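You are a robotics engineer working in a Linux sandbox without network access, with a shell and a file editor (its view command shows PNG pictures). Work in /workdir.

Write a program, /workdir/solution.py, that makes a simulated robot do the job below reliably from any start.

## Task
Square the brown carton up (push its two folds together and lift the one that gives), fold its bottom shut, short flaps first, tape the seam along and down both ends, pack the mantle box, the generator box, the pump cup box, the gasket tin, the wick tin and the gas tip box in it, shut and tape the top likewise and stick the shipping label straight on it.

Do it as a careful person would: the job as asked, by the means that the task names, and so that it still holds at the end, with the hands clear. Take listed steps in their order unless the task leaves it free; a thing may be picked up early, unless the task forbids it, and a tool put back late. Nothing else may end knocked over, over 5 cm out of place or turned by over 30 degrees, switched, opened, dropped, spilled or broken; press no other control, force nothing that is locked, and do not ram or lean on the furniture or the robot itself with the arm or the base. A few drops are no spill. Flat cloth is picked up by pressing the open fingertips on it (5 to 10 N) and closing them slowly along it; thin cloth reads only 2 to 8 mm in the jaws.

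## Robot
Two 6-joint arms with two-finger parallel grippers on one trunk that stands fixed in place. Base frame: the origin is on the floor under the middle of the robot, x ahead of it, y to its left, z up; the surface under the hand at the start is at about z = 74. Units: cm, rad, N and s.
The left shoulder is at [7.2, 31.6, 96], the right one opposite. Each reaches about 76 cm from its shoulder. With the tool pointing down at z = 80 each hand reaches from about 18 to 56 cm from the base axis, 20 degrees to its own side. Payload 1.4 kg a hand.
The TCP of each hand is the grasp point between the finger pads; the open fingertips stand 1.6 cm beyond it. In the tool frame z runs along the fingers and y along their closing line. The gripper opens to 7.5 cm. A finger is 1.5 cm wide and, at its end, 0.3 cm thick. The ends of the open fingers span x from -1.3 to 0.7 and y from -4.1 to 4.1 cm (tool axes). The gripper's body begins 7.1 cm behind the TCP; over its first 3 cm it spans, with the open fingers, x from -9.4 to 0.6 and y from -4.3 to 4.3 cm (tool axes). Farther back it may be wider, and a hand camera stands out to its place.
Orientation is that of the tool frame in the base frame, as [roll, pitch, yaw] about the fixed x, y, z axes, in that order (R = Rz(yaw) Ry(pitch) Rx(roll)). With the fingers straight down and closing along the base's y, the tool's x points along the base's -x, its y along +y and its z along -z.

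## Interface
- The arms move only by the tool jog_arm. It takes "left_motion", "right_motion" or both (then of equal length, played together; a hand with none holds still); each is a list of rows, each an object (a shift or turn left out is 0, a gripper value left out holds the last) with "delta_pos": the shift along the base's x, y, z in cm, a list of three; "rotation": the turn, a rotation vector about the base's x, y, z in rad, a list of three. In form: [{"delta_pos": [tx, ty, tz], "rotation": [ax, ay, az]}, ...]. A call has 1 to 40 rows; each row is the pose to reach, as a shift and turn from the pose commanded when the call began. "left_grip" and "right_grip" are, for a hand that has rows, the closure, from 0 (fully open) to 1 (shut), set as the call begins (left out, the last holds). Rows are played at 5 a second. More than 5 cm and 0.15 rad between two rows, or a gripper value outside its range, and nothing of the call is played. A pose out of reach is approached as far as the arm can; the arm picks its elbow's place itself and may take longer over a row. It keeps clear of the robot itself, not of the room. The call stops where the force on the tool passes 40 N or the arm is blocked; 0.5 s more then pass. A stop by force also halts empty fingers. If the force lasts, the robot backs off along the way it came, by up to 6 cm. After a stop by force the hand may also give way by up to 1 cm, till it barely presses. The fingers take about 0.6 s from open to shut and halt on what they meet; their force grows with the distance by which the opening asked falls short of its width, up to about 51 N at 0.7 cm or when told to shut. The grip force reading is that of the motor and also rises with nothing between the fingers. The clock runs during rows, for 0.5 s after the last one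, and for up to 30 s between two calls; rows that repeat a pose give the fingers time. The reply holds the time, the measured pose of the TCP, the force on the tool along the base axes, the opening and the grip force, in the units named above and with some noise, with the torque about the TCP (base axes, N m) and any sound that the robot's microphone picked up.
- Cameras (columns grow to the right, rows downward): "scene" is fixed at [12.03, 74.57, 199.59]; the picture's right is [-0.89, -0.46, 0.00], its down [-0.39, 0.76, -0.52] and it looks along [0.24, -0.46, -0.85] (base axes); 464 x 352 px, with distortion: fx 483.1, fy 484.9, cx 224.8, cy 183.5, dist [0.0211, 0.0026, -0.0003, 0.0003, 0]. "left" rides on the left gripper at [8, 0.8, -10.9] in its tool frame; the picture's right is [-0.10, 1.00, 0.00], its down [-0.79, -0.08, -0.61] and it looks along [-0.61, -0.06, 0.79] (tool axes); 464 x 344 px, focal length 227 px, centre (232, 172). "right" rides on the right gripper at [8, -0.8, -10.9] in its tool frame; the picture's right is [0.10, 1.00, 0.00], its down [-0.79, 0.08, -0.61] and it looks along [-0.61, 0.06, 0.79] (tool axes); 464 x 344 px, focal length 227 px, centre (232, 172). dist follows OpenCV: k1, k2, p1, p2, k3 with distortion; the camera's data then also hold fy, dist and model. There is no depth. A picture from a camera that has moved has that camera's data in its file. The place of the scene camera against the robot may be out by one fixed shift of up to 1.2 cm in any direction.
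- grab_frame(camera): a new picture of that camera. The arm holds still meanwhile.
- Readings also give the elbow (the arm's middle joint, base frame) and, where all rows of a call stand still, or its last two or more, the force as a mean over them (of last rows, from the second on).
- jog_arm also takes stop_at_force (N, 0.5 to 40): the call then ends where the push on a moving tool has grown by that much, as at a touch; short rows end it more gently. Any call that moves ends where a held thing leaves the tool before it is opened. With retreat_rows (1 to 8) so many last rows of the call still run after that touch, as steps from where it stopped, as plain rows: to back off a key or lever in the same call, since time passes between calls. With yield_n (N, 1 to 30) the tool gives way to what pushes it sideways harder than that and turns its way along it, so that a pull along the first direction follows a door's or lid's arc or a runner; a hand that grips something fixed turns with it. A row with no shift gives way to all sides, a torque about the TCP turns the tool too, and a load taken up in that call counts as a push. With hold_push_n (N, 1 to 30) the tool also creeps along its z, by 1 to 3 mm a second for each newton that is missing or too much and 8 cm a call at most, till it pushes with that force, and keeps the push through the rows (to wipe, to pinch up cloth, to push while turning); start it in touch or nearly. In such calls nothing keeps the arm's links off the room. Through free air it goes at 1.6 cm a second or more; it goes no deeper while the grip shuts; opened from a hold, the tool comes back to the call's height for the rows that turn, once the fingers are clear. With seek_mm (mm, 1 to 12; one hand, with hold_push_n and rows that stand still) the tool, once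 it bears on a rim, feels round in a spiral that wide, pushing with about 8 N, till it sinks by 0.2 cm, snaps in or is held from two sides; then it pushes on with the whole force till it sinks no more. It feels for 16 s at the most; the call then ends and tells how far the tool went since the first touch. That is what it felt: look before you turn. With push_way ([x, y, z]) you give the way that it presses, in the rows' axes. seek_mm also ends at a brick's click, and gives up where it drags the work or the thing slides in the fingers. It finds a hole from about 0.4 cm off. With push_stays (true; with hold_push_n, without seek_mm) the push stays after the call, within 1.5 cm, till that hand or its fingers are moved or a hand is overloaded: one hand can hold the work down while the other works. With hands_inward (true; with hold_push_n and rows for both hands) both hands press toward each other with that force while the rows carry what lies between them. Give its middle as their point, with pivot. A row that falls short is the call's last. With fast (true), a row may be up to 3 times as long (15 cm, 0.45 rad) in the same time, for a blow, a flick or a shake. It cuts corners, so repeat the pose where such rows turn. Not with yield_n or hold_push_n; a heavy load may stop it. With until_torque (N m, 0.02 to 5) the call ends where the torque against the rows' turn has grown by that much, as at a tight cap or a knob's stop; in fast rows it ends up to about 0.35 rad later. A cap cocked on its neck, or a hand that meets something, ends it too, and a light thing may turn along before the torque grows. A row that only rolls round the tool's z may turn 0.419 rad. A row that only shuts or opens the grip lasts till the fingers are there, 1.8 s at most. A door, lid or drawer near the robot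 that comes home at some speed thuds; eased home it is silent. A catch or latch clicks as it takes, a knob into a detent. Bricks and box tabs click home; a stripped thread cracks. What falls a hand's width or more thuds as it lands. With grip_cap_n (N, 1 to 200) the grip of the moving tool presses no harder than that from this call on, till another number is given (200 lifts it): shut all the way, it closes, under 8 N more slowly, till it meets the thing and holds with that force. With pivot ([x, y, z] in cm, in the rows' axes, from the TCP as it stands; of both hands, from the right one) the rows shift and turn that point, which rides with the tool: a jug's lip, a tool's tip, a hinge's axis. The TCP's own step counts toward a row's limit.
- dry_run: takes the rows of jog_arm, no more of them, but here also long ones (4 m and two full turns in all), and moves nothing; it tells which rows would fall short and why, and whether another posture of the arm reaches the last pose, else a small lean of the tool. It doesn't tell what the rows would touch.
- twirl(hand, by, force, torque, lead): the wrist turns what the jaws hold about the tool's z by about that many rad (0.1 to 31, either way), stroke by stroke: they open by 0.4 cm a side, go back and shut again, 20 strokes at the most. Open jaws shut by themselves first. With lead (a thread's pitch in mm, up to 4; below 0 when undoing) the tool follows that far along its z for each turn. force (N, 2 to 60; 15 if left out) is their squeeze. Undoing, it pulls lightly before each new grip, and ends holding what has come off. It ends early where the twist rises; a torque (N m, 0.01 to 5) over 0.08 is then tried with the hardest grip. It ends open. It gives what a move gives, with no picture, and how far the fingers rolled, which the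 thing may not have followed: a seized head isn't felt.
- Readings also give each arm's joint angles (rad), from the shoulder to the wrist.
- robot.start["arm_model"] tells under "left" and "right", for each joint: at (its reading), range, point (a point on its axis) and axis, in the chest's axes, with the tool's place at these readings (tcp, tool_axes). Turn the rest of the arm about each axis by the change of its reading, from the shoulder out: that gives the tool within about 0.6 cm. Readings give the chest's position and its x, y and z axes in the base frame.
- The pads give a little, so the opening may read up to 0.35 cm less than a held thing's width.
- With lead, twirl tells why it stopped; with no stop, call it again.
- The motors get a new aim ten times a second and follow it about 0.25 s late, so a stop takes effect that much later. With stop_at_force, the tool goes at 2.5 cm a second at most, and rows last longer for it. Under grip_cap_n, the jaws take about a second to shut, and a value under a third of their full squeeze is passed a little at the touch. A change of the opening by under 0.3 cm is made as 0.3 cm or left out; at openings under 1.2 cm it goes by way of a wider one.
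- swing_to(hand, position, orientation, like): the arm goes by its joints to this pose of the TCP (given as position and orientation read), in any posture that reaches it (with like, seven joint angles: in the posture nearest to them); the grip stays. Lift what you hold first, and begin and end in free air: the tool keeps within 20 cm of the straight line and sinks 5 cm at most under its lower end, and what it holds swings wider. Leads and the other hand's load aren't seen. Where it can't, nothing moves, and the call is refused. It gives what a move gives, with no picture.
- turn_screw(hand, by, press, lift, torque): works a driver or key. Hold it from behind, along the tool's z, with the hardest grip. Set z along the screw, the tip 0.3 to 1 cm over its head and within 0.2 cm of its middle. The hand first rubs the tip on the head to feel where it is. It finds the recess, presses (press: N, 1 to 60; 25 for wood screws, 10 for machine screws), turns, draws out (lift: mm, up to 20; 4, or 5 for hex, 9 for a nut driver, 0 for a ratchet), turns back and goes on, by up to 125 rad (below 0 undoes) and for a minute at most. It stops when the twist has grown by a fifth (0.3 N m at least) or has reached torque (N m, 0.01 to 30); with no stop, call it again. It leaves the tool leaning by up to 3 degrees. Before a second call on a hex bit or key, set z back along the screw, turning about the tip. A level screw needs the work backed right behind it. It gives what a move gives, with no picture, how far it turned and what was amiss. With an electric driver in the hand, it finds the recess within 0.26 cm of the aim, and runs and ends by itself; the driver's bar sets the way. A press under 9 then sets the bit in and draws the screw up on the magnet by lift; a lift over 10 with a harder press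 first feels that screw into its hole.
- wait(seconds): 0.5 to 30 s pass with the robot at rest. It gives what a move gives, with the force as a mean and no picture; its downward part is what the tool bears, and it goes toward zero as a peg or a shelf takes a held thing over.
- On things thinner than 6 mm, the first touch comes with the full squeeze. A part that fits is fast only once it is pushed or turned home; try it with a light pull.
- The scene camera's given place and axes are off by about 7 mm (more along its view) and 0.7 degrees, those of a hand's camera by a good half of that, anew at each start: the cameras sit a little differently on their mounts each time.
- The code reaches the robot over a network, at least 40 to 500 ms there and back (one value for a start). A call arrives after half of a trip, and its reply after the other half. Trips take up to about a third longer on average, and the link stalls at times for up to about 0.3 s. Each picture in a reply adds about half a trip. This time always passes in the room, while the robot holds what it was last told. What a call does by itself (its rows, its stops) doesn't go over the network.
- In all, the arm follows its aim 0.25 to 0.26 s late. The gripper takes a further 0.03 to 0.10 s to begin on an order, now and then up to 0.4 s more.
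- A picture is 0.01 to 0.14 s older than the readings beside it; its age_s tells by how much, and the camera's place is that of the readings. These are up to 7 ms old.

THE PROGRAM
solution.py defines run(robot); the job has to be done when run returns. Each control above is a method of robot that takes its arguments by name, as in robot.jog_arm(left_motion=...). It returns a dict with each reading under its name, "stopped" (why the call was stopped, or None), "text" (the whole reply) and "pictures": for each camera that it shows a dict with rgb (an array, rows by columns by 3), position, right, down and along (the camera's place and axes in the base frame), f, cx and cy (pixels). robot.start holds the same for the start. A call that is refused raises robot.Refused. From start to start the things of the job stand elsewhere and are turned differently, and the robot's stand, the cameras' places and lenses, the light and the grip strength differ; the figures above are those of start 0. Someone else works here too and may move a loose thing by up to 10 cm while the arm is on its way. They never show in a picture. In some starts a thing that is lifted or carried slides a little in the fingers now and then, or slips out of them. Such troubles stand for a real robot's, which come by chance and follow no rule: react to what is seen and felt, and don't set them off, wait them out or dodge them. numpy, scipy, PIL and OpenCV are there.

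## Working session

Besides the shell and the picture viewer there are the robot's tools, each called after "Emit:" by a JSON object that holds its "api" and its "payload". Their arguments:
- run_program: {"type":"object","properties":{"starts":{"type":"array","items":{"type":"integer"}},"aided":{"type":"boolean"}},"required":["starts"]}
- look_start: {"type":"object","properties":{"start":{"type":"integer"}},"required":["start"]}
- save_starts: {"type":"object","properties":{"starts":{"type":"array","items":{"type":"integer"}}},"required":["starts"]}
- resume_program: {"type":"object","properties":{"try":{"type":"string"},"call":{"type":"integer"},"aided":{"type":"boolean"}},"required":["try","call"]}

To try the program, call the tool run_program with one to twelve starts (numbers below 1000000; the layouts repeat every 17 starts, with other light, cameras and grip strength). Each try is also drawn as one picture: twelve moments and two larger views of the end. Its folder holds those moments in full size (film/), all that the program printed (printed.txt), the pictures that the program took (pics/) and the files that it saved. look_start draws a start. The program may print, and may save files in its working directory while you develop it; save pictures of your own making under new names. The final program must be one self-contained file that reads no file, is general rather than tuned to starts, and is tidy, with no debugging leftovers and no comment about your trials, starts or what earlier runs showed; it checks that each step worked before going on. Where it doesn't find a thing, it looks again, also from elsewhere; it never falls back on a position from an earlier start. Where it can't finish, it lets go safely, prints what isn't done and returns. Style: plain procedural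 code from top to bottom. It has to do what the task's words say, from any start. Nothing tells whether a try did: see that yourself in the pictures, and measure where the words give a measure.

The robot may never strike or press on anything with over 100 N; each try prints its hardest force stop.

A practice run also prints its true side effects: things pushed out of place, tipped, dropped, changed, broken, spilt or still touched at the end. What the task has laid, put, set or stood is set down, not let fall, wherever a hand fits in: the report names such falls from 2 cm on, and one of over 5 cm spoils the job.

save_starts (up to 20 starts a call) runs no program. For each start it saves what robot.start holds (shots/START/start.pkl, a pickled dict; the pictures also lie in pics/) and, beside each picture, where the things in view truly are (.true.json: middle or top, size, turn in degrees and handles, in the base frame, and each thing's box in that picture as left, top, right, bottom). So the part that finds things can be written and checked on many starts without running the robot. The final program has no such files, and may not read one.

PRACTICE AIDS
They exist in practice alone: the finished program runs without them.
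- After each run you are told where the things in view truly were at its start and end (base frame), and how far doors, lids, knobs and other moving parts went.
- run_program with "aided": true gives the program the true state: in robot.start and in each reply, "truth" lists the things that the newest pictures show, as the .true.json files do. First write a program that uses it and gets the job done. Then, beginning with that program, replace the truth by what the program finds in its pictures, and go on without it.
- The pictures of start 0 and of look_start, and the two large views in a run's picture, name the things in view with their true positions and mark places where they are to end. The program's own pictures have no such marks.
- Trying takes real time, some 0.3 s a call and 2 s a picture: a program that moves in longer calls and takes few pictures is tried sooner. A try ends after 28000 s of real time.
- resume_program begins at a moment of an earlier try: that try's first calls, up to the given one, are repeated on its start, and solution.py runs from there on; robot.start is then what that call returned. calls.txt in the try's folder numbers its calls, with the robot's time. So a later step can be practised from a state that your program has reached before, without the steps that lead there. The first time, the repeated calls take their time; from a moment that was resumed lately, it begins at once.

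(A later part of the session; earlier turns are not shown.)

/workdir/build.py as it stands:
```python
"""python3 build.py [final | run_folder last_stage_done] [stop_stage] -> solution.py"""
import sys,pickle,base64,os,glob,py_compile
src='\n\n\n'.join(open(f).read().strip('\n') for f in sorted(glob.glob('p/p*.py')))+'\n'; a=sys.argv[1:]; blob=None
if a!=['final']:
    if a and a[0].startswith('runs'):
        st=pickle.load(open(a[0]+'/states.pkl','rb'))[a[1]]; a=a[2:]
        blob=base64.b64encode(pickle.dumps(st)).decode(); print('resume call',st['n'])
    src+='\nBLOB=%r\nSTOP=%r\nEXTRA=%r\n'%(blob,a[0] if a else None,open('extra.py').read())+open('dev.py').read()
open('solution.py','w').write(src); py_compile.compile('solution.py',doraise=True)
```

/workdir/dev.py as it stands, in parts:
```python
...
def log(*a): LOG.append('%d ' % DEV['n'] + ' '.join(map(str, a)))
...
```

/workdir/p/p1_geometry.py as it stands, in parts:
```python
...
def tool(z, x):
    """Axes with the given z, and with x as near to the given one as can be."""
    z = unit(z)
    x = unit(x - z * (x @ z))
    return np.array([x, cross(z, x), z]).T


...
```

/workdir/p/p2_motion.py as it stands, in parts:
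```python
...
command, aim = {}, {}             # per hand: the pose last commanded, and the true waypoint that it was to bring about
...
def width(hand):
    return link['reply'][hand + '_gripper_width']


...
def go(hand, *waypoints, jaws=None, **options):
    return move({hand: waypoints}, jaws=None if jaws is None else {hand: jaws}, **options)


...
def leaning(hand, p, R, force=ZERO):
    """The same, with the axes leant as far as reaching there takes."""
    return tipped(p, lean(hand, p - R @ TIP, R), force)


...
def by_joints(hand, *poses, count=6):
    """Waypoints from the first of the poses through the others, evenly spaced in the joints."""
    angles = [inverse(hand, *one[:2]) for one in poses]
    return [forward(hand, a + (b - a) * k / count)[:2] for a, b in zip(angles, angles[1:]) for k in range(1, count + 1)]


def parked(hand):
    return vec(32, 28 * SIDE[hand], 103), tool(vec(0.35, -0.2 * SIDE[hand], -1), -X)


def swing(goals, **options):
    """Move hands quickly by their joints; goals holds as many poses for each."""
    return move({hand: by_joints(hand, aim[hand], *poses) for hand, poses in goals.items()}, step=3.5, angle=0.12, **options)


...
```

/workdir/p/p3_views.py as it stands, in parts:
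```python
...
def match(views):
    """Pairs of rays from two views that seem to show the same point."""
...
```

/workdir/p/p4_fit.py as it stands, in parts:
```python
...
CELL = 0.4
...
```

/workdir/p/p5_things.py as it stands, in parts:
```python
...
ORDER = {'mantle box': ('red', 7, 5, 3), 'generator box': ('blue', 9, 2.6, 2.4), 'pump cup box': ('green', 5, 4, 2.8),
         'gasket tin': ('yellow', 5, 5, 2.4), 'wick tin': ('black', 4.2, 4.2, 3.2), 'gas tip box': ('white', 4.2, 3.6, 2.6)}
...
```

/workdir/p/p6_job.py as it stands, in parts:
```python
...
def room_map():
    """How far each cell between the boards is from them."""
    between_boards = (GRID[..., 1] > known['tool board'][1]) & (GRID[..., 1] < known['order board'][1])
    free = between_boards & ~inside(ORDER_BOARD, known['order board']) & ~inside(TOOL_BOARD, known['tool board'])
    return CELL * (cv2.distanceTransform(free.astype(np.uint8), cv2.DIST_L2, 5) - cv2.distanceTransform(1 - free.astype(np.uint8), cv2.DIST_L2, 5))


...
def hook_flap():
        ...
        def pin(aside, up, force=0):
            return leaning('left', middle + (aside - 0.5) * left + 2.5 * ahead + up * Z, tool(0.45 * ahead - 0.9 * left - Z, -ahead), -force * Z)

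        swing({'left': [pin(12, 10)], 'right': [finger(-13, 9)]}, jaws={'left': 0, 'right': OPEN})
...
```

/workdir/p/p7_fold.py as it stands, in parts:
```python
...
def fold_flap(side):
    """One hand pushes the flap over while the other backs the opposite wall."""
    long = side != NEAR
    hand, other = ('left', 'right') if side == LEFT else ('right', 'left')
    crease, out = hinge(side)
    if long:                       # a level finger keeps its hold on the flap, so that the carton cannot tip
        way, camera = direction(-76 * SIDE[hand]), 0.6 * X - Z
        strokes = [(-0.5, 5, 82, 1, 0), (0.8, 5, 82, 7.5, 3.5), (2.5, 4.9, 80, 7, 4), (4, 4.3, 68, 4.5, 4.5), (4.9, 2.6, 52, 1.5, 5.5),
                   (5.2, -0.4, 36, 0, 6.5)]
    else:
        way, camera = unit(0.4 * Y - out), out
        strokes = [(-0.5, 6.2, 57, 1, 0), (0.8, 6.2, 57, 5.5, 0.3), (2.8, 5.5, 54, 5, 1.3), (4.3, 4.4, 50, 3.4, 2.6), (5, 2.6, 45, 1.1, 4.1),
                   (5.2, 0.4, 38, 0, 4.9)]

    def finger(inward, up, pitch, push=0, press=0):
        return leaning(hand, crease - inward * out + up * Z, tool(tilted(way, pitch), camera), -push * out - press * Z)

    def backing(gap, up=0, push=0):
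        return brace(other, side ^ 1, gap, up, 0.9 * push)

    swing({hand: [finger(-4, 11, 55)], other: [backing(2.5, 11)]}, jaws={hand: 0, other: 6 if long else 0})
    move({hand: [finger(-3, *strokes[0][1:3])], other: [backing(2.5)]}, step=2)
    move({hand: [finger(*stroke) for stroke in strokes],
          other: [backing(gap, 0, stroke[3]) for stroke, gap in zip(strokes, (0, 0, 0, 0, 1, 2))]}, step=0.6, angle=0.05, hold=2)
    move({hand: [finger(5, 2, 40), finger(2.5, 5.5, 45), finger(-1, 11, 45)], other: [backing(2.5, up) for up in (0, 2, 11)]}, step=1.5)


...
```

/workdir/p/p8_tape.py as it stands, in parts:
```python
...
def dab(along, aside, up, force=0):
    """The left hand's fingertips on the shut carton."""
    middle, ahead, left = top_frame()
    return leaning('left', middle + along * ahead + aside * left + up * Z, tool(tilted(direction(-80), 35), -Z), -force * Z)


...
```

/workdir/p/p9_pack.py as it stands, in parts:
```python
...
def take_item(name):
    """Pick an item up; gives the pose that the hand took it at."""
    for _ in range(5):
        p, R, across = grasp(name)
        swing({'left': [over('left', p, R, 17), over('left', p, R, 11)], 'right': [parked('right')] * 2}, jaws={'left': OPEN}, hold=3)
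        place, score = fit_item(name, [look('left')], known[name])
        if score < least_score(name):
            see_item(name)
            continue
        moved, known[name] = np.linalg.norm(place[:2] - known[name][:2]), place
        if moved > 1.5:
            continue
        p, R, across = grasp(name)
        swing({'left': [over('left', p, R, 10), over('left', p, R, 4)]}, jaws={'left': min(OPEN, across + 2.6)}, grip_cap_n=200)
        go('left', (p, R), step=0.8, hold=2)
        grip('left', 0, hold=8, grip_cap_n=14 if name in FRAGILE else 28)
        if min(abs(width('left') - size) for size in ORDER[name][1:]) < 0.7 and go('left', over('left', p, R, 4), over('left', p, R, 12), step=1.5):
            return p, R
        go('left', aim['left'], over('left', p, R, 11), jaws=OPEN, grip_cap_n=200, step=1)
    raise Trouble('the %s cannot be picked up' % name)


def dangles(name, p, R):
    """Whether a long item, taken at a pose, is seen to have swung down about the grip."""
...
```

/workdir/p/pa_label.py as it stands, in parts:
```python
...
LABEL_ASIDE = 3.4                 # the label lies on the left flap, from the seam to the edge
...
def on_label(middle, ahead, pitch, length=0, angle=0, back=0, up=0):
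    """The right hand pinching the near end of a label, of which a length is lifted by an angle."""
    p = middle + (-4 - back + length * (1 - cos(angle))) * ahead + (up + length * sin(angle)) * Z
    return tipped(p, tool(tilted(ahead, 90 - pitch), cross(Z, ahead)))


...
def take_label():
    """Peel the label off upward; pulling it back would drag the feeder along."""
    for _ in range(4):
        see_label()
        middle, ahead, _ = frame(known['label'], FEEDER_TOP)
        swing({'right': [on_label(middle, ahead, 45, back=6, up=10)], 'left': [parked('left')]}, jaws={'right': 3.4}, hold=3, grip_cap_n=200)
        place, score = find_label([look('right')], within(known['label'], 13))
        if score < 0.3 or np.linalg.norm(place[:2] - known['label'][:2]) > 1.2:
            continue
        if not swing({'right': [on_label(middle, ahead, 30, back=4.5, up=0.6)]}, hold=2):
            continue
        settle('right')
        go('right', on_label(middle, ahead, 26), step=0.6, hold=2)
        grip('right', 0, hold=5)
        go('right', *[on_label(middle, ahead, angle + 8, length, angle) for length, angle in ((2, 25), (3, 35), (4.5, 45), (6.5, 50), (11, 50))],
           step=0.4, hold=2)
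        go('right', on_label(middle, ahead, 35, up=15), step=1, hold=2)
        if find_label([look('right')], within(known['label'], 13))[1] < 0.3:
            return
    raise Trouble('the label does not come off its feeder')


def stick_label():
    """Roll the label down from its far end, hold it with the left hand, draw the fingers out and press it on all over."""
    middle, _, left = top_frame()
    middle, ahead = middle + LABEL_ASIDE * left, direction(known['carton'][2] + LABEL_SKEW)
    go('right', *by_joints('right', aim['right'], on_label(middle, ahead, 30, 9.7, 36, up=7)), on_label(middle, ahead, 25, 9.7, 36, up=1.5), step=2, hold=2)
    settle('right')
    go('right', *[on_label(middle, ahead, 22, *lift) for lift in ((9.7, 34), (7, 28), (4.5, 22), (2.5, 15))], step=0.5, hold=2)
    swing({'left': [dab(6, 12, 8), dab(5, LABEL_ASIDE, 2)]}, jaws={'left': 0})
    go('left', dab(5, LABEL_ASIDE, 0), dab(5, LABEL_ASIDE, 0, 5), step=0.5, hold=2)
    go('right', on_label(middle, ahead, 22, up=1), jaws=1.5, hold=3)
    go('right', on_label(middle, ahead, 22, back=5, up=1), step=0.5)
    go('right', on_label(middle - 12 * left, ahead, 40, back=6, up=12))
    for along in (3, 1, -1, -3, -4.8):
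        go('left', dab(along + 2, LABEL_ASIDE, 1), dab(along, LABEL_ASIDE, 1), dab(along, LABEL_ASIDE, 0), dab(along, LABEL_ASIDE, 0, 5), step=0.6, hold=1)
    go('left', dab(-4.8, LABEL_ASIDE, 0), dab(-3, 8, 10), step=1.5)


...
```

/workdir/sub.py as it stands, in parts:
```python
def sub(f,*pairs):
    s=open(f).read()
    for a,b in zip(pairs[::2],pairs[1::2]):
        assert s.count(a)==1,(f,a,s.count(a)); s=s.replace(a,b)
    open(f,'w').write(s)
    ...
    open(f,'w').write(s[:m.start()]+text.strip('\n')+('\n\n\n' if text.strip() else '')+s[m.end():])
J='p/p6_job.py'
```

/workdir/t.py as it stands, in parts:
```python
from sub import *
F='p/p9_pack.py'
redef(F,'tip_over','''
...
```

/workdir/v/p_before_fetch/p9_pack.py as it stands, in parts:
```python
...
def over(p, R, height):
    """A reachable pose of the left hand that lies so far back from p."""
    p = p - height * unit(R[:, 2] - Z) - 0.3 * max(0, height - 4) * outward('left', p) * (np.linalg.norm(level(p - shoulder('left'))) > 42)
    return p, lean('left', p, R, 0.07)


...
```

Emit:
{"api": "run_program", "payload": {"starts": [108,109,110,111,112,113,114,115], "aided": true}}

```text
start 108: the program ran to its end; ended at 1319 s after 473 calls; force stops 0; side effects: none; picture: runs/156_start108/film.png
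truly, at the start (base frame, cm): mantle box middle [57.3, 40.2, 76.7], turned -99.0 degrees; brown carton inside top [39.3, 7.7, 81.8], turned -93.0 degrees; generator box middle [35.9, 42.5, 76.4], turned -99.0 degrees; pump cup box middle [55.9, 29.8, 76.6], turned -95.0 degrees; gasket tin middle [46.9, 42.1, 76.4], turned -100.0 degrees; wick tin middle [45.5, 31.1, 76.8], turned -95.0 degrees; gas tip box middle [34.5, 31.6, 76.5], turned -95.0 degrees; shipping label middle [44.4, -46.3, 82.7], turned -88.0 degrees; brown carton back bottom flap middle [34.2, -7.1, 75.1], turned to 0.0 degrees (shut 90.0, open 0.0); brown carton front bottom flap middle [34.9, 7.9, 74.2], turned to 0.0 degrees (shut 90.0, open 0.0); brown carton left bottom flap middle [35.4, 11.4, 74.8], turned to 0.0 degrees (shut 90.0, open 0.0); brown carton back wall middle [43.0, -7.5, 75.1], turned to 178.0 degrees (shut 90.0, open 0.0); brown carton left wall middle [43.9, 11.0, 74.8], turned to 2.0 degrees (shut 90.0, open 0.0); order board middle [45.7, 36.7, 74.6], turned -97.0 degrees; brown carton back top flap middle [51.9, -7.9, 75.1], turned to 0.0 degrees (shut 90.0, open 0.0); brown carton front top flap middle [52.6, 7.1, 74.2], turned to 0.0 degrees (shut 90.0, open 0.0)
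truly, at the end (base frame, cm): brown carton middle [42.1, 2.6, 79.2], turned 10.0 degrees; shipping label middle [42.4, -1.3, 84.5], turned -80.0 degrees; brown carton left top flap middle [36.2, -6.2, 83.9], turned to 89.8 degrees (shut 90.0, open 0.0); red tape gun middle [44.3, -30.9, 78.1], turned 1.0 degrees; brown carton back top flap middle [44.2, -8.7, 84.3], turned to 90.0 degrees (shut 90.0, open 0.0); brown carton back wall middle [44.9, -12.5, 79.2], turned to 90.5 degrees (shut 90.0, open 0.0); brown carton left wall middle [32.5, -6.9, 79.2], turned to 89.5 degrees (shut 90.0, open 0.0); packing tool board middle [44.6, -37.8, 74.6], turned -88.0 degrees; order board middle [45.7, 36.7, 74.6], turned -97.0 degrees; label feeder middle [47.0, -46.2, 78.9], turned -88.0 degrees; brown carton front top flap middle [42.8, -1.1, 84.3], turned to 90.1 degrees (shut 90.0, open 0.0); brown carton right top flap middle [50.8, -3.6, 83.9], turned to 89.8 degrees (shut 90.0, open 0.0)
truly, parts that move: brown carton back bottom flap turns from 90 (shut) to 0 (open) degrees: 0 at the start, -11.6 to 90.3 on the way, 90 at the end; brown carton front bottom flap turns from 90 (shut) to 0 (open) degrees: 0 at the start, -0.7 to 90.3 on the way, 90 at the end; brown carton left bottom flap turns from 90 (shut) to 0 (open) degrees: 0 at the start, 0 to 168.4 on the way, 89.7 at the end; brown carton back wall turns from 90 (shut) to 0 (open) degrees: 178 at the start, 45 to 178 on the way, 90.5 at the end; brown carton left wall turns from 90 (shut) to 0 (open) degrees: 2 at the start, 2 to 135 on the way, 89.5 at the end; brown carton back top flap turns from 90 (shut) to 0 (open) degrees: 0 at the start, -1.3 to 90.3 on the way, 90 at the end; brown carton front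 top flap turns from 90 (shut) to 0 (open) degrees: 0 at the start, -1.2 to 90.3 on the way, 90.1 at the end; brown carton left top flap turns from 90 (shut) to 0 (open) degrees: 0 at the start, -1.7 to 163.3 on the way, 89.8 at the end
DONE 467 1304.5

start 109: the program ran to its end; ended at 1216 s after 495 calls; force stops 0; side effects: none; picture: runs/156_start109/film.png
truly, at the start (base frame, cm): brown carton middle [40.4, -10.3, 74.2], turned 13.0 degrees; mantle box middle [56.5, 29.4, 76.7], turned -145.0 degrees; brown carton inside top [41.4, -14.6, 81.8], turned 13.0 degrees; generator box middle [43.2, 46.3, 76.4], turned -145.0 degrees; pump cup box middle [48.1, 23.1, 76.6], turned -141.0 degrees; gasket tin middle [50.6, 38.1, 76.4], turned -145.0 degrees; wick tin middle [41.8, 31.5, 76.8], turned -141.0 degrees; gas tip box middle [34.4, 39.7, 76.5], turned -141.0 degrees; shipping label middle [48.0, -50.4, 82.7], turned -88.0 degrees; brown carton left wall middle [37.0, -11.1, 74.8], turned to 2.0 degrees (shut 90.0, open 0.0); brown carton left top flap middle [35.1, -2.8, 74.8], turned to 0.0 degrees (shut 90.0, open 0.0); brown carton front top flap middle [38.4, -1.6, 74.2], turned to 0.0 degrees (shut 90.0, open 0.0); brown carton left bottom flap middle [38.9, -19.3, 74.8], turned to 0.0 degrees (shut 90.0, open 0.0); brown carton front bottom flap middle [42.4, -18.9, 74.2], turned to 0.0 degrees (shut 90.0, open 0.0); copper reserve cap middle [37.5, 61.2, 76.1], turned -90.0 degrees; brown carton back wall middle [55.0, -6.9, 75.1], turned to 178.0 degrees (shut 90.0, open 0.0)
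truly, at the end (base frame, cm): brown carton middle [41.8, 1.8, 79.2], turned 11.0 degrees; shipping label middle [43.2, -2.4, 84.5], turned -79.0 degrees; brown carton left top flap middle [36.1, -7.2, 83.9], turned to 90.0 degrees (shut 90.0, open 0.0); brown carton back top flap middle [44.0, -9.6, 84.3], turned to 90.0 degrees (shut 90.0, open 0.0); brown carton back wall middle [44.7, -13.3, 79.2], turned to 89.7 degrees (shut 90.0, open 0.0); brown carton left wall middle [32.3, -7.9, 79.2], turned to 90.3 degrees (shut 90.0, open 0.0); red tape gun middle [47.8, -35.1, 78.1], turned 1.0 degrees; order board middle [46.0, 35.3, 74.6], turned -143.0 degrees; brown carton front top flap middle [42.6, -1.9, 84.3], turned to 90.3 degrees (shut 90.0, open 0.0); packing tool board middle [48.3, -41.9, 74.6], turned -88.0 degrees; label feeder middle [50.6, -50.3, 78.9], turned -88.0 degrees; copper reserve cap middle [37.5, 61.2, 76.1], turned -90.0 degrees; black outer flame cap middle [46.0, 61.2, 76.4], turned -90.0 degrees
truly, parts that move: brown carton left wall turns from 90 (shut) to 0 (open) degrees: 2 at the start, 2 to 135 on the way, 90.3 at the end; brown carton left top flap turns from 90 (shut) to 0 (open) degrees: 0 at the start, -1.3 to 161.9 on the way, 90 at the end; brown carton front top flap turns from 90 (shut) to 0 (open) degrees: 0 at the start, -1.7 to 90.3 on the way, 90.3 at the end; brown carton left bottom flap turns from 90 (shut) to 0 (open) degrees: 0 at the start, 0 to 166.6 on the way, 89.8 at the end; brown carton front bottom flap turns from 90 (shut) to 0 (open) degrees: 0 at the start, -0.9 to 90.4 on the way, 90 at the end; brown carton back wall turns from 90 (shut) to 0 (open) degrees: 178 at the start, 45 to 178 on the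 way, 89.7 at the end; brown carton back bottom flap turns from 90 (shut) to 0 (open) degrees: 0 at the start, -11 to 90.4 on the way, 90 at the end; brown carton back top flap turns from 90 (shut) to 0 (open) degrees: 0 at the start, -1.2 to 90.3 on the way, 90 at the end
DONE 489 1204.1

start 110: the program ran to its end; ended at 1270 s after 452 calls; force stops 0; side effects: none; picture: runs/156_start110/film.png
truly, at the start (base frame, cm): brown carton middle [37.0, 4.8, 74.2], turned -90.0 degrees; mantle box middle [28.3, 40.0, 76.7], turned 69.0 degrees; brown carton inside top [32.5, 4.8, 81.8], turned -90.0 degrees; generator box middle [48.8, 33.7, 76.4], turned 70.0 degrees; pump cup box middle [31.6, 50.0, 76.6], turned 74.0 degrees; gasket tin middle [38.1, 36.2, 76.4], turned 69.0 degrees; wick tin middle [41.6, 46.7, 76.8], turned 74.0 degrees; gas tip box middle [52.3, 44.1, 76.5], turned 74.0 degrees; shipping label middle [41.0, -46.5, 82.7], turned -90.0 degrees; brown carton front bottom flap middle [28.1, 4.8, 74.2], turned to 0.0 degrees (shut 90.0, open 0.0); brown carton left bottom flap middle [28.5, 8.3, 74.8], turned to 0.0 degrees (shut 90.0, open 0.0); brown carton back bottom flap middle [28.1, -10.2, 75.1], turned to 0.0 degrees (shut 90.0, open 0.0); brown carton left wall middle [37.0, 8.3, 74.8], turned to 2.0 degrees (shut 90.0, open 0.0); brown carton back wall middle [37.0, -10.2, 75.1], turned to 178.0 degrees (shut 90.0, open 0.0); brown carton front top flap middle [45.9, 4.8, 74.2], turned to 0.0 degrees (shut 90.0, open 0.0); brown carton left top flap middle [45.5, 8.3, 74.8], turned to 0.0 degrees (shut 90.0, open 0.0)
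truly, at the end (base frame, cm): brown carton middle [44.4, 2.4, 79.2], turned 9.0 degrees; shipping label middle [44.4, -1.4, 84.6], turned -80.0 degrees; red tape gun middle [41.4, -31.2, 78.1], turned -1.0 degrees; brown carton left top flap middle [38.2, -6.3, 83.9], turned to 89.9 degrees (shut 90.0, open 0.0); brown carton back top flap middle [46.0, -9.0, 84.3], turned to 90.0 degrees (shut 90.0, open 0.0); packing tool board middle [41.5, -38.0, 74.6], turned -90.0 degrees; brown carton back wall middle [46.6, -12.8, 79.2], turned to 89.6 degrees (shut 90.0, open 0.0); brown carton left wall middle [34.4, -6.9, 79.2], turned to 90.4 degrees (shut 90.0, open 0.0); order board middle [40.3, 41.3, 74.6], turned 72.0 degrees; label feeder middle [43.6, -46.5, 78.9], turned -90.0 degrees; brown carton front top flap middle [45.0, -1.4, 84.3], turned to 90.2 degrees (shut 90.0, open 0.0)
truly, parts that move: brown carton front bottom flap turns from 90 (shut) to 0 (open) degrees: 0 at the start, -0.6 to 90.3 on the way, 90 at the end; brown carton left bottom flap turns from 90 (shut) to 0 (open) degrees: 0 at the start, 0 to 163.2 on the way, 89.7 at the end; brown carton back bottom flap turns from 90 (shut) to 0 (open) degrees: 0 at the start, -12.5 to 90.3 on the way, 90 at the end; brown carton left wall turns from 90 (shut) to 0 (open) degrees: 2 at the start, 2 to 135 on the way, 90.4 at the end; brown carton back wall turns from 90 (shut) to 0 (open) degrees: 178 at the start, 45 to 178 on the way, 89.6 at the end; brown carton front top flap turns from 90 (shut) to 0 (open) degrees: 0 at the start, -0.8 to 90.3 on the way, 90.2 at the end; brown carton left top flap turns from 90 (shut) to 0 (open) degrees: 0 at the start, -1.7 to 162.4 on the way, 89.9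 at the end; brown carton back top flap turns from 90 (shut) to 0 (open) degrees: 0 at the start, -1.6 to 90.3 on the way, 90 at the end
DONE 446 1256.2

start 111: the program ran to its end; ended at 1142 s after 450 calls; force stops 0; side effects: none; picture: runs/156_start111/film.png
truly, at the start (base frame, cm): brown carton middle [40.9, 0.1, 74.2], turned -94.0 degrees; mantle box middle [55.2, 25.6, 76.7], turned -152.0 degrees; brown carton inside top [36.4, 0.4, 81.8], turned -94.0 degrees; generator box middle [44.0, 43.9, 76.4], turned -152.0 degrees; pump cup box middle [46.2, 20.3, 76.6], turned -148.0 degrees; gasket tin middle [50.4, 34.9, 76.4], turned -152.0 degrees; wick tin middle [40.9, 29.4, 76.8], turned -148.0 degrees; gas tip box middle [34.5, 38.4, 76.5], turned -147.0 degrees; shipping label middle [47.5, -49.8, 82.7], turned -90.0 degrees; brown carton back bottom flap middle [31.1, -14.3, 75.1], turned to 0.0 degrees (shut 90.0, open 0.0); brown carton front bottom flap middle [32.0, 0.7, 74.2], turned to 0.0 degrees (shut 90.0, open 0.0); brown carton left bottom flap middle [32.6, 4.2, 74.8], turned to 0.0 degrees (shut 90.0, open 0.0); brown carton back wall middle [39.9, -14.8, 75.1], turned to 178.0 degrees (shut 90.0, open 0.0); brown carton left wall middle [41.1, 3.6, 74.8], turned to 2.0 degrees (shut 90.0, open 0.0); order board middle [45.4, 32.6, 74.6], turned -150.0 degrees; brown carton back top flap middle [48.8, -15.4, 75.1], turned to 0.0 degrees (shut 90.0, open 0.0)
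truly, at the end (base frame, cm): brown carton middle [43.9, 3.2, 79.2], turned 9.0 degrees; shipping label middle [44.5, -0.9, 84.5], turned -79.0 degrees; brown carton left top flap middle [37.8, -5.6, 83.9], turned to 90.0 degrees (shut 90.0, open 0.0); brown carton back top flap middle [45.7, -8.2, 84.3], turned to 90.0 degrees (shut 90.0, open 0.0); red tape gun middle [47.5, -34.4, 78.1], turned -1.0 degrees; order board middle [45.4, 32.6, 74.6], turned -150.0 degrees; brown carton back wall middle [46.3, -12.0, 79.2], turned to 89.7 degrees (shut 90.0, open 0.0); brown carton left wall middle [34.0, -6.2, 79.2], turned to 90.3 degrees (shut 90.0, open 0.0); packing tool board middle [48.0, -41.3, 74.6], turned -90.0 degrees; brown carton front top flap middle [44.5, -0.6, 84.3], turned to 90.3 degrees (shut 90.0, open 0.0); label feeder middle [50.1, -49.8, 78.9], turned -90.0 degrees; brown carton right top flap middle [52.3, -3.2, 83.9], turned to 90.0 degrees (shut 90.0, open 0.0)
truly, parts that move: brown carton back bottom flap turns from 90 (shut) to 0 (open) degrees: 0 at the start, -9 to 90.3 on the way, 90 at the end; brown carton front bottom flap turns from 90 (shut) to 0 (open) degrees: 0 at the start, -0.8 to 90.3 on the way, 90 at the end; brown carton left bottom flap turns from 90 (shut) to 0 (open) degrees: 0 at the start, 0 to 165.3 on the way, 89.7 at the end; brown carton back wall turns from 90 (shut) to 0 (open) degrees: 178 at the start, 45 to 178 on the way, 89.7 at the end; brown carton left wall turns from 90 (shut) to 0 (open) degrees: 2 at the start, 2 to 135 on the way, 90.3 at the end; brown carton back top flap turns from 90 (shut) to 0 (open) degrees: 0 at the start, -1.4 to 90.3 on the way, 90 at the end; brown carton left top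 flap turns from 90 (shut) to 0 (open) degrees: 0 at the start, -1.3 to 164 on the way, 90 at the end; brown carton front top flap turns from 90 (shut) to 0 (open) degrees: 0 at the start, -1.7 to 90.3 on the way, 90.3 at the end
DONE 444 1130.3

start 112: the program ran to its end; ended at 1343 s after 463 calls; force stops 0; side effects: none; picture: runs/156_start112/film.png
truly, at the start (base frame, cm): brown carton middle [45.4, -5.9, 74.2], turned -86.0 degrees; mantle box middle [56.6, 14.4, 76.7], turned -172.0 degrees; brown carton inside top [40.9, -6.2, 81.8], turned -86.0 degrees; generator box middle [52.2, 35.5, 76.4], turned -171.0 degrees; pump cup box middle [46.3, 12.5, 76.6], turned -167.0 degrees; gasket tin middle [55.2, 24.8, 76.4], turned -172.0 degrees; wick tin middle [44.4, 22.8, 76.8], turned -167.0 degrees; gas tip box middle [41.4, 33.5, 76.5], turned -167.0 degrees; shipping label middle [52.7, -56.0, 82.7], turned -89.0 degrees; brown carton front bottom flap middle [36.5, -6.5, 74.2], turned to 0.0 degrees (shut 90.0, open 0.0); brown carton left bottom flap middle [36.7, -3.0, 74.8], turned to 0.0 degrees (shut 90.0, open 0.0); brown carton back bottom flap middle [37.5, -21.5, 75.1], turned to 0.0 degrees (shut 90.0, open 0.0); order board middle [49.7, 24.3, 74.6], turned -170.0 degrees; brown carton left wall middle [45.2, -2.4, 74.8], turned to 2.0 degrees (shut 90.0, open 0.0); brown carton back wall middle [46.4, -20.9, 75.1], turned to 178.0 degrees (shut 90.0, open 0.0); brown carton left top flap middle [53.6, -1.9, 74.8], turned to 0.0 degrees (shut 90.0, open 0.0)
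truly, at the end (base frame, cm): brown carton middle [41.1, 1.9, 79.2], turned 13.0 degrees; shipping label middle [41.9, -2.1, 84.5], turned -76.0 degrees; brown carton left top flap middle [35.6, -7.3, 83.7], turned to 93.2 degrees (shut 90.0, open 0.0); brown carton back top flap middle [43.6, -9.4, 84.3], turned to 90.2 degrees (shut 90.0, open 0.0); brown carton back wall middle [44.5, -13.1, 79.2], turned to 89.8 degrees (shut 90.0, open 0.0); brown carton left wall middle [31.9, -8.1, 79.2], turned to 90.2 degrees (shut 90.0, open 0.0); brown carton front top flap middle [41.9, -1.8, 84.3], turned to 90.5 degrees (shut 90.0, open 0.0); order board middle [49.7, 24.3, 74.6], turned -170.0 degrees; brown carton right top flap middle [50.0, -3.9, 83.5], turned to 96.9 degrees (shut 90.0, open 0.0); red tape gun middle [52.1, -40.5, 78.1], turned 0.0 degrees; copper reserve cap middle [42.5, 56.2, 76.1], turned -90.0 degrees; packing tool board middle [53.0, -47.5, 74.6], turned -89.0 degrees; black outer flame cap middle [51.0, 56.2, 76.4], turned -90.0 degrees; label feeder middle [55.3, -55.9, 78.9], turned -89.0 degrees
truly, parts that move: brown carton front bottom flap turns from 90 (shut) to 0 (open) degrees: 0 at the start, 0 to 90.5 on the way, 90 at the end; brown carton left bottom flap turns from 90 (shut) to 0 (open) degrees: 0 at the start, 0 to 172 on the way, 89.9 at the end; brown carton back bottom flap turns from 90 (shut) to 0 (open) degrees: 0 at the start, -6.2 to 90.5 on the way, 90 at the end; brown carton left wall turns from 90 (shut) to 0 (open) degrees: 2 at the start, 2 to 135 on the way, 90.2 at the end; brown carton back wall turns from 90 (shut) to 0 (open) degrees: 178 at the start, 45 to 178 on the way, 89.8 at the end; brown carton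 left top flap turns from 90 (shut) to 0 (open) degrees: 0 at the start, -2.6 to 165.1 on the way, 93.2 at the end; brown carton back top flap turns from 90 (shut) to 0 (open) degrees: 0 at the start, -0.9 to 90.6 on the way, 90.2 at the end; brown carton front top flap turns from 90 (shut) to 0 (open) degrees: 0 at the start, -2.4 to 90.6 on the way, 90.5 at the end
DONE 457 1327.8

start 113: the program ran to its end; ended at 1224 s after 454 calls; force stops 0; side effects: none; picture: runs/156_start113/film.png
truly, at the start (base frame, cm): brown carton middle [39.3, 12.0, 74.2], turned -90.0 degrees; mantle box middle [55.1, 34.8, 76.7], turned -161.0 degrees; brown carton inside top [34.9, 12.0, 81.8], turned -90.0 degrees; generator box middle [46.9, 54.6, 76.4], turned -161.0 degrees; pump cup box middle [45.3, 31.0, 76.6], turned -157.0 degrees; gasket tin middle [51.8, 44.7, 76.4], turned -161.0 degrees; wick tin middle [41.5, 40.8, 76.8], turned -157.0 degrees; gas tip box middle [36.6, 50.7, 76.5], turned -156.0 degrees; shipping label middle [47.4, -41.4, 82.7], turned -89.0 degrees; brown carton back bottom flap middle [30.3, -3.0, 75.1], turned to 0.0 degrees (shut 90.0, open 0.0); brown carton back wall middle [39.2, -3.0, 75.1], turned to 178.0 degrees (shut 90.0, open 0.0); brown carton front bottom flap middle [30.4, 12.0, 74.2], turned to 0.0 degrees (shut 90.0, open 0.0); brown carton left bottom flap middle [30.9, 15.5, 74.8], turned to 0.0 degrees (shut 90.0, open 0.0); brown carton left wall middle [39.4, 15.5, 74.8], turned to 2.0 degrees (shut 90.0, open 0.0); brown carton back top flap middle [48.1, -3.1, 75.1], turned to 0.0 degrees (shut 90.0, open 0.0); brown carton front top flap middle [48.2, 11.9, 74.2], turned to 0.0 degrees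 (shut 90.0, open 0.0)
truly, at the end (base frame, cm): brown carton middle [43.5, 2.7, 79.2], turned 11.0 degrees; shipping label middle [44.3, -1.3, 84.5], turned -78.0 degrees; brown carton left top flap middle [37.8, -6.3, 83.9], turned to 89.7 degrees (shut 90.0, open 0.0); brown carton back top flap middle [45.8, -8.7, 84.3], turned to 90.0 degrees (shut 90.0, open 0.0); red tape gun middle [48.3, -26.2, 78.1], turned 2.0 degrees; brown carton left wall middle [34.1, -7.1, 79.2], turned to 90.1 degrees (shut 90.0, open 0.0); brown carton back wall middle [46.5, -12.4, 79.2], turned to 89.9 degrees (shut 90.0, open 0.0); packing tool board middle [47.7, -32.9, 74.6], turned -89.0 degrees; label feeder middle [50.0, -41.4, 78.9], turned -89.0 degrees; brown carton front top flap middle [44.3, -1.1, 84.3], turned to 90.0 degrees (shut 90.0, open 0.0); order board middle [46.5, 43.2, 74.6], turned -159.0 degrees; brown carton right top flap middle [52.3, -3.4, 83.9], turned to 89.7 degrees (shut 90.0, open 0.0); brown carton right wall middle [56.0, -2.7, 79.2], turned to 90.1 degrees (shut 90.0, open 0.0)
truly, parts that move: brown carton back bottom flap turns from 90 (shut) to 0 (open) degrees: 0 at the start, -11.9 to 90.3 on the way, 90 at the end; brown carton back wall turns from 90 (shut) to 0 (open) degrees: 178 at the start, 45 to 178 on the way, 89.9 at the end; brown carton front bottom flap turns from 90 (shut) to 0 (open) degrees: 0 at the start, -1.4 to 90.3 on the way, 90 at the end; brown carton left bottom flap turns from 90 (shut) to 0 (open) degrees: 0 at the start, 0 to 164.6 on the way, 89.7 at the end; brown carton left wall turns from 90 (shut) to 0 (open) degrees: 2 at the start, 2 to 135 on the way, 90.1 at the end; brown carton back top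 flap turns from 90 (shut) to 0 (open) degrees: 0 at the start, -1.2 to 90.3 on the way, 90 at the end; brown carton front top flap turns from 90 (shut) to 0 (open) degrees: 0 at the start, -1.3 to 90.3 on the way, 90 at the end; brown carton left top flap turns from 90 (shut) to 0 (open) degrees: 0 at the start, -1.4 to 161.4 on the way, 89.7 at the end
DONE 448 1210.6

start 114: the program ran to its end; ended at 1317 s after 479 calls; force stops 0; side effects: none; picture: runs/156_start114/film.png
truly, at the start (base frame, cm): brown carton middle [48.1, 15.7, 74.2], turned -61.0 degrees; mantle box middle [52.2, 62.1, 76.7], turned -33.0 degrees; brown carton inside top [44.3, 13.5, 81.8], turned -61.0 degrees; generator box middle [41.5, 43.4, 76.4], turned -33.0 degrees; pump cup box middle [61.2, 56.7, 76.6], turned -29.0 degrees; gasket tin middle [46.3, 53.3, 76.4], turned -33.0 degrees; wick tin middle [55.8, 47.7, 76.8], turned -29.0 degrees; gas tip box middle [51.0, 37.7, 76.5], turned -28.0 degrees; shipping label middle [50.8, -36.5, 82.7], turned -86.0 degrees; brown carton front bottom flap middle [40.4, 11.3, 74.2], turned to 0.0 degrees (shut 90.0, open 0.0); brown carton left bottom flap middle [39.0, 14.6, 74.8], turned to 0.0 degrees (shut 90.0, open 0.0); brown carton back bottom flap middle [47.7, -1.8, 75.1], turned to 0.0 degrees (shut 90.0, open 0.0); brown carton left wall middle [46.4, 18.7, 74.8], turned to 2.0 degrees (shut 90.0, open 0.0); brown carton back wall middle [55.5, 2.6, 75.1], turned to 178.0 degrees (shut 90.0, open 0.0); red tape gun middle [49.1, -21.1, 78.1], turned 4.0 degrees; brown carton left top flap middle [53.8, 22.9, 74.8], turned to 0.0 degrees (shut 90.0, open 0.0)
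truly, at the end (base frame, cm): brown carton middle [39.5, 6.1, 79.2], turned 16.0 degrees; shipping label middle [40.8, 2.2, 84.6], turned -72.0 degrees; brown carton left top flap middle [34.7, -3.3, 83.9], turned to 90.0 degrees (shut 90.0, open 0.0); brown carton back top flap middle [43.1, -4.9, 84.3], turned to 90.0 degrees (shut 90.0, open 0.0); red tape gun middle [49.8, -21.1, 78.1], turned 4.0 degrees; brown carton back wall middle [44.1, -8.6, 79.2], turned to 91.3 degrees (shut 90.0, open 0.0); brown carton front top flap middle [40.6, 2.4, 84.3], turned to 90.3 degrees (shut 90.0, open 0.0); brown carton left wall middle [31.1, -4.4, 79.2], turned to 88.7 degrees (shut 90.0, open 0.0); label feeder middle [53.4, -36.3, 78.9], turned -86.0 degrees; packing tool board middle [50.7, -28.0, 74.6], turned -86.0 degrees; brown carton right top flap middle [48.9, 0.7, 83.9], turned to 90.8 degrees (shut 90.0, open 0.0); order board middle [50.8, 50.1, 74.6], turned -31.0 degrees; brown carton right wall middle [52.6, 1.8, 79.2], turned to 88.7 degrees (shut 90.0, open 0.0)
truly, parts that move: brown carton front bottom flap turns from 90 (shut) to 0 (open) degrees: 0 at the start, -1.4 to 90.4 on the way, 90 at the end; brown carton left bottom flap turns from 90 (shut) to 0 (open) degrees: 0 at the start, 0 to 172 on the way, 89.8 at the end; brown carton back bottom flap turns from 90 (shut) to 0 (open) degrees: 0 at the start, -11.7 to 90.4 on the way, 89.9 at the end; brown carton left wall turns from 90 (shut) to 0 (open) degrees: 2 at the start, 2 to 135 on the way, 88.7 at the end; brown carton back wall turns from 90 (shut) to 0 (open) degrees: 178 at the start, 45 to 178 on the way, 91.3 at the end; brown carton left top flap turns from 90 (shut) to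 0 (open) degrees: 0 at the start, -1.5 to 155.4 on the way, 90 at the end; brown carton front top flap turns from 90 (shut) to 0 (open) degrees: 0 at the start, -1.7 to 90.4 on the way, 90.3 at the end; brown carton back top flap turns from 90 (shut) to 0 (open) degrees: 0 at the start, -1.2 to 90.4 on the way, 90 at the end
DONE 473 1303.9

start 115: the program ran to its end; ended at 1159 s after 462 calls; force stops 0; side effects: none; picture: runs/156_start115/film.png
truly, at the start (base frame, cm): brown carton middle [50.5, 2.5, 74.2], turned -98.0 degrees; mantle box middle [62.1, 28.3, 76.7], turned -161.0 degrees; brown carton inside top [46.0, 3.1, 81.8], turned -98.0 degrees; generator box middle [53.9, 48.1, 76.4], turned -161.0 degrees; pump cup box middle [52.3, 24.5, 76.6], turned -157.0 degrees; gasket tin middle [58.8, 38.2, 76.4], turned -161.0 degrees; wick tin middle [48.5, 34.3, 76.8], turned -157.0 degrees; gas tip box middle [43.6, 44.2, 76.5], turned -156.0 degrees; shipping label middle [50.7, -50.2, 82.7], turned -86.0 degrees; brown carton back bottom flap middle [39.6, -11.2, 75.1], turned to 0.0 degrees (shut 90.0, open 0.0); brown carton right bottom flap middle [39.6, -14.7, 74.4], turned to -0.0 degrees (shut 90.0, open 0.0); brown carton front bottom flap middle [41.6, 3.7, 74.2], turned to 0.0 degrees (shut 90.0, open 0.0); brown carton left bottom flap middle [42.5, 7.1, 74.8], turned to 0.0 degrees (shut 90.0, open 0.0); brown carton back wall middle [48.4, -12.4, 75.1], turned to 178.0 degrees (shut 90.0, open 0.0); brown carton left wall middle [50.9, 6.0, 74.8], turned to 2.0 degrees (shut 90.0, open 0.0); order board middle [53.5, 36.7, 74.6], turned -159.0 degrees
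truly, at the end (base frame, cm): brown carton middle [44.2, 2.2, 79.2], turned 12.0 degrees; shipping label middle [44.8, -2.0, 84.5], turned -78.0 degrees; brown carton left top flap middle [38.6, -6.8, 83.9], turned to 90.0 degrees (shut 90.0, open 0.0); brown carton back top flap middle [46.6, -9.1, 84.3], turned to 90.0 degrees (shut 90.0, open 0.0); brown carton left wall middle [34.8, -7.6, 79.2], turned to 89.8 degrees (shut 90.0, open 0.0); brown carton back wall middle [47.4, -12.8, 79.2], turned to 90.2 degrees (shut 90.0, open 0.0); red tape gun middle [49.3, -34.9, 78.1], turned 3.0 degrees; brown carton front top flap middle [45.0, -1.5, 84.3], turned to 90.3 degrees (shut 90.0, open 0.0); packing tool board middle [50.7, -41.7, 74.6], turned -86.0 degrees; order board middle [53.5, 36.7, 74.6], turned -159.0 degrees; brown carton right top flap middle [53.0, -3.8, 83.9], turned to 90.0 degrees (shut 90.0, open 0.0); label feeder middle [53.3, -50.1, 78.9], turned -86.0 degrees; brown carton right wall middle [56.7, -3.0, 79.2], turned to 89.8 degrees (shut 90.0, open 0.0); copper reserve cap middle [42.5, 61.2, 76.1], turned -90.0 degrees
truly, parts that move: brown carton back bottom flap turns from 90 (shut) to 0 (open) degrees: 0 at the start, -10.9 to 90.3 on the way, 90 at the end; brown carton right bottom flap turns from 90 (shut) to 0 (open) degrees: -0 at the start, -2.3 to 163.1 on the way, 89.7 at the end; brown carton front bottom flap turns from 90 (shut) to 0 (open) degrees: 0 at the start, -0.3 to 90.3 on the way, 90 at the end; brown carton left bottom flap turns from 90 (shut) to 0 (open) degrees: 0 at the start, 0 to 166.2 on the way, 89.7 at the end; brown carton back wall turns from 90 (shut) to 0 (open) degrees: 178 at the start, 45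 to 178 on the way, 90.2 at the end; brown carton left wall turns from 90 (shut) to 0 (open) degrees: 2 at the start, 2 to 135 on the way, 89.8 at the end; brown carton back top flap turns from 90 (shut) to 0 (open) degrees: 0 at the start, -0.1 to 90.3 on the way, 90 at the end; brown carton left top flap turns from 90 (shut) to 0 (open) degrees: 0 at the start, -1.4 to 164 on the way, 90 at the end
DONE 456 1146.7
```

```bash
cd /workdir && for r in runs/156_*; do echo "${r#runs/156_}: $(grep -E '^[0-9]+ (!|FAIL|tape|label (end|score)|> slide|> draw)' $r/log.txt | grep -v 'held thing left\|realign' | sed -E 's/label end \(.*\) \[/label [/' | cut -c1-90 | tr '\n' ';')"; done; cat > an44.py <<'EOF'
import glob,re
for run in sorted(glob.glob('runs/143_*')+glob.glob('runs/149_*')+glob.glob('runs/156_*')):
    L=open(run+'/log.txt').read().split('\n'); out=[]; st=''
    for i,l in enumerate(L):
        if '--' in l: st=l.split()[-1]; out+=['|'] if st=='fold_flaps2' else []
        m=re.match(r'\d+ > crease_flap (\d)',l)
        if m:
            c=next(x for x in L[i:] if re.match(r'\d+ carton',x)); a=re.findall(r'\[(.*?)\]',c); k=2+int(m[1])
            out.append('%s%s/%s'%('FN'[int(m[1])],a[1].split()[k],a[3].split()[k]))
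    print(run[5:].replace('start',''),*out)
EOF
python3 an44.py
```

```text
start108: 197 tape [70 68 67 65 68 55 49];433 tape [69 69 64 61 64 54 50];464 label [-0.4 3.8 0.0];467 label score 0.85;
start109: 229 tape [68 71 65 65 65 51 48];429 !  heard: snap, rip;455 tape [70 65 63 62 64 48 45];486 label [0.6 3.3 0.0];489 label score 0.72;
start110: 197 tape [68 69 65 64 63 53 51];413 tape [66 66 62 61 61 51 49];443 label [-0.5 3.9 1.0];446 label score 0.83;
start111: 196 tape [71 67 63 64 66 55 49];412 tape [65 65 63 62 63 51 50];441 label [-0.0 3.5 2.0];444 label score 0.81;
start112: 197 tape [71 66 65 68 67 52 50];422 tape [67 66 64 64 66 48 51];454 label [-0.1 3.6 1.0];457 label score 0.55;
start113: 197 tape [85 67 66 62 63 52 48];414 tape [67 67 63 61 61 51 48];445 label [0.0 3.6 1.0];448 label score 0.72;
start114: 197 tape [83 65 63 65 66 45 51];440 tape [81 66 62 61 63 48 47];470 label [0.0 3.6 2.0];473 label score 0.76;
start115: 197 tape [166 63 62 63 64 56 53];422 tape [237 63 63 63 65 51 52];453 label [-0.3 3.4 0.0];456 label score 0.71;
143_30 N95/114 F92/93 | N79/87 F87/90
143_33 N96/104 F91/93 | N81/89 F86/88
143_37 N94/114 F93/94 | N76/86 F86/87
143_38 N88/115 F92/94 | N82/87 F87/88
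143_39 N95/110 F94/103 | N77/86 F82/87
143_40 N96/116 F91/93 | N78/86 F85/87
143_41 N94/110 F92/93 | N77/87 F86/88
143_42 N85/115 F90/93 | N77/86 F85/87
149_43 N94/112 F94/93 | N78/87 F89/89
149_44
149_45 N93/111 F90/93 | N77/87 F85/88
149_46 N95/116 F92/93 | N77/88 F90/92
149_48 N95/114 F92/93 | N80/87 F87/88
149_49 N94/113 F90/94 | N80/88 F87/90
149_51 N96/113 F89/92 | N82/90 F87/90
149_52 N96/114 F95/107 | N77/83 F91/93
156_108 N96/113 F91/93 | N78/88 F87/90
156_109 N94/115 F91/94 | N82/87 F86/88
156_110 N94/120 F90/93 | N80/87 F89/90
156_111 N93/110 F94/99 | N83/90 F84/87
156_112 N95/106 F95/94 | N88/91 F95/97
156_113 N94/113 F92/93 | N77/86 F86/88
156_114 N95/115 F90/93 | N78/86 F88/91
156_115 N95/113 F94/103 | N79/86 F84/87
```

```bash
cd /workdir && python3 - <<'EOF'
from sub import *
sub('p/p6_job.py','''    return CELL * (cv2.distanceTransform(free.astype(np.uint8), cv2.DIST_L2, 5) - cv2.distanceTransform(1 - free.astype(np.uint8), cv2.DIST_L2, 5))
''','''    room, depth = (cv2.distanceTransform(cells.astype(np.uint8), cv2.DIST_L2, 5) for cells in (free, ~free))
    return CELL * (room - depth)
''','''            return leaning('left', middle + (aside - 0.5) * left + 2.5 * ahead + up * Z, tool(0.45 * ahead - 0.9 * left - Z, -ahead), -force * Z)
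''','''            p = middle + (aside - 0.5) * left + 2.5 * ahead + up * Z
            return leaning('left', p, tool(0.45 * ahead - 0.9 * left - Z, -ahead), -force * Z)
''')
sub('p/p7_fold.py','''        strokes = [(-0.5, 6.2, 57, 1, 0), (0.8, 6.2, 57, 5.5, 0.3), (2.8, 5.5, 54, 5, 1.3), (4.3, 4.4, 50, 3.4, 2.6), (5, 2.6, 45, 1.1, 4.1),
                   (5.2, 0.4, 38, 0, 4.9)]''','''        strokes = [(-0.5, 6.2, 57, 1, 0), (0.8, 6.2, 57, 5.5, 0.3), (2.8, 5.5, 54, 5, 1.3), (4.3, 4.4, 50, 3.4, 2.6),
                   (5, 2.6, 45, 1.1, 4.1), (5.2, 0.4, 38, 0, 4.9)]''')
sub('p/p9_pack.py','''        if min(abs(width('left') - size) for size in ORDER[name][1:]) < 0.7 and go('left', over('left', p, R, 4), over('left', p, R, 12), step=1.5):
''','''        gripped = min(abs(width('left') - size) for size in ORDER[name][1:]) < 0.7
        if gripped and go('left', over('left', p, R, 4), over('left', p, R, 12), step=1.5):
''')
sub('p/pa_label.py','''        swing({'right': [on_label(middle, ahead, 45, back=6, up=10)], 'left': [parked('left')]}, jaws={'right': 3.4}, hold=3, grip_cap_n=200)
''','''        swing({'right': [on_label(middle, ahead, 45, back=6, up=10)], 'left': [parked('left')]},
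              jaws={'right': 3.4}, hold=3, grip_cap_n=200)
''','''        go('right', *[on_label(middle, ahead, angle + 8, length, angle) for length, angle in ((2, 25), (3, 35), (4.5, 45), (6.5, 50), (11, 50))],
           step=0.4, hold=2)
''','''        peeled = (2, 25), (3, 35), (4.5, 45), (6.5, 50), (11, 50)
        go('right', *[on_label(middle, ahead, angle + 8, length, angle) for length, angle in peeled], step=0.4, hold=2)
''','''    go('right', *by_joints('right', aim['right'], on_label(middle, ahead, 30, 9.7, 36, up=7)), on_label(middle, ahead, 25, 9.7, 36, up=1.5), step=2, hold=2)
''','''    go('right', *by_joints('right', aim['right'], on_label(middle, ahead, 30, 9.7, 36, up=7)),
       on_label(middle, ahead, 25, 9.7, 36, up=1.5), step=2, hold=2)
''','''        go('left', dab(along + 2, LABEL_ASIDE, 1), dab(along, LABEL_ASIDE, 1), dab(along, LABEL_ASIDE, 0), dab(along, LABEL_ASIDE, 0, 5), step=0.6, hold=1)
''','''        go('left', dab(along + 2, LABEL_ASIDE, 1), dab(along, LABEL_ASIDE, 1), dab(along, LABEL_ASIDE, 0),
           dab(along, LABEL_ASIDE, 0, 5), step=0.6, hold=1)
''')
EOF
python3 build.py final; python3 lint.py
```

```text
unused ['run'] twice []
undefined ['np', 'math', 'cv2', 'itertools', 're']
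2087 lines; longest 140 0
```

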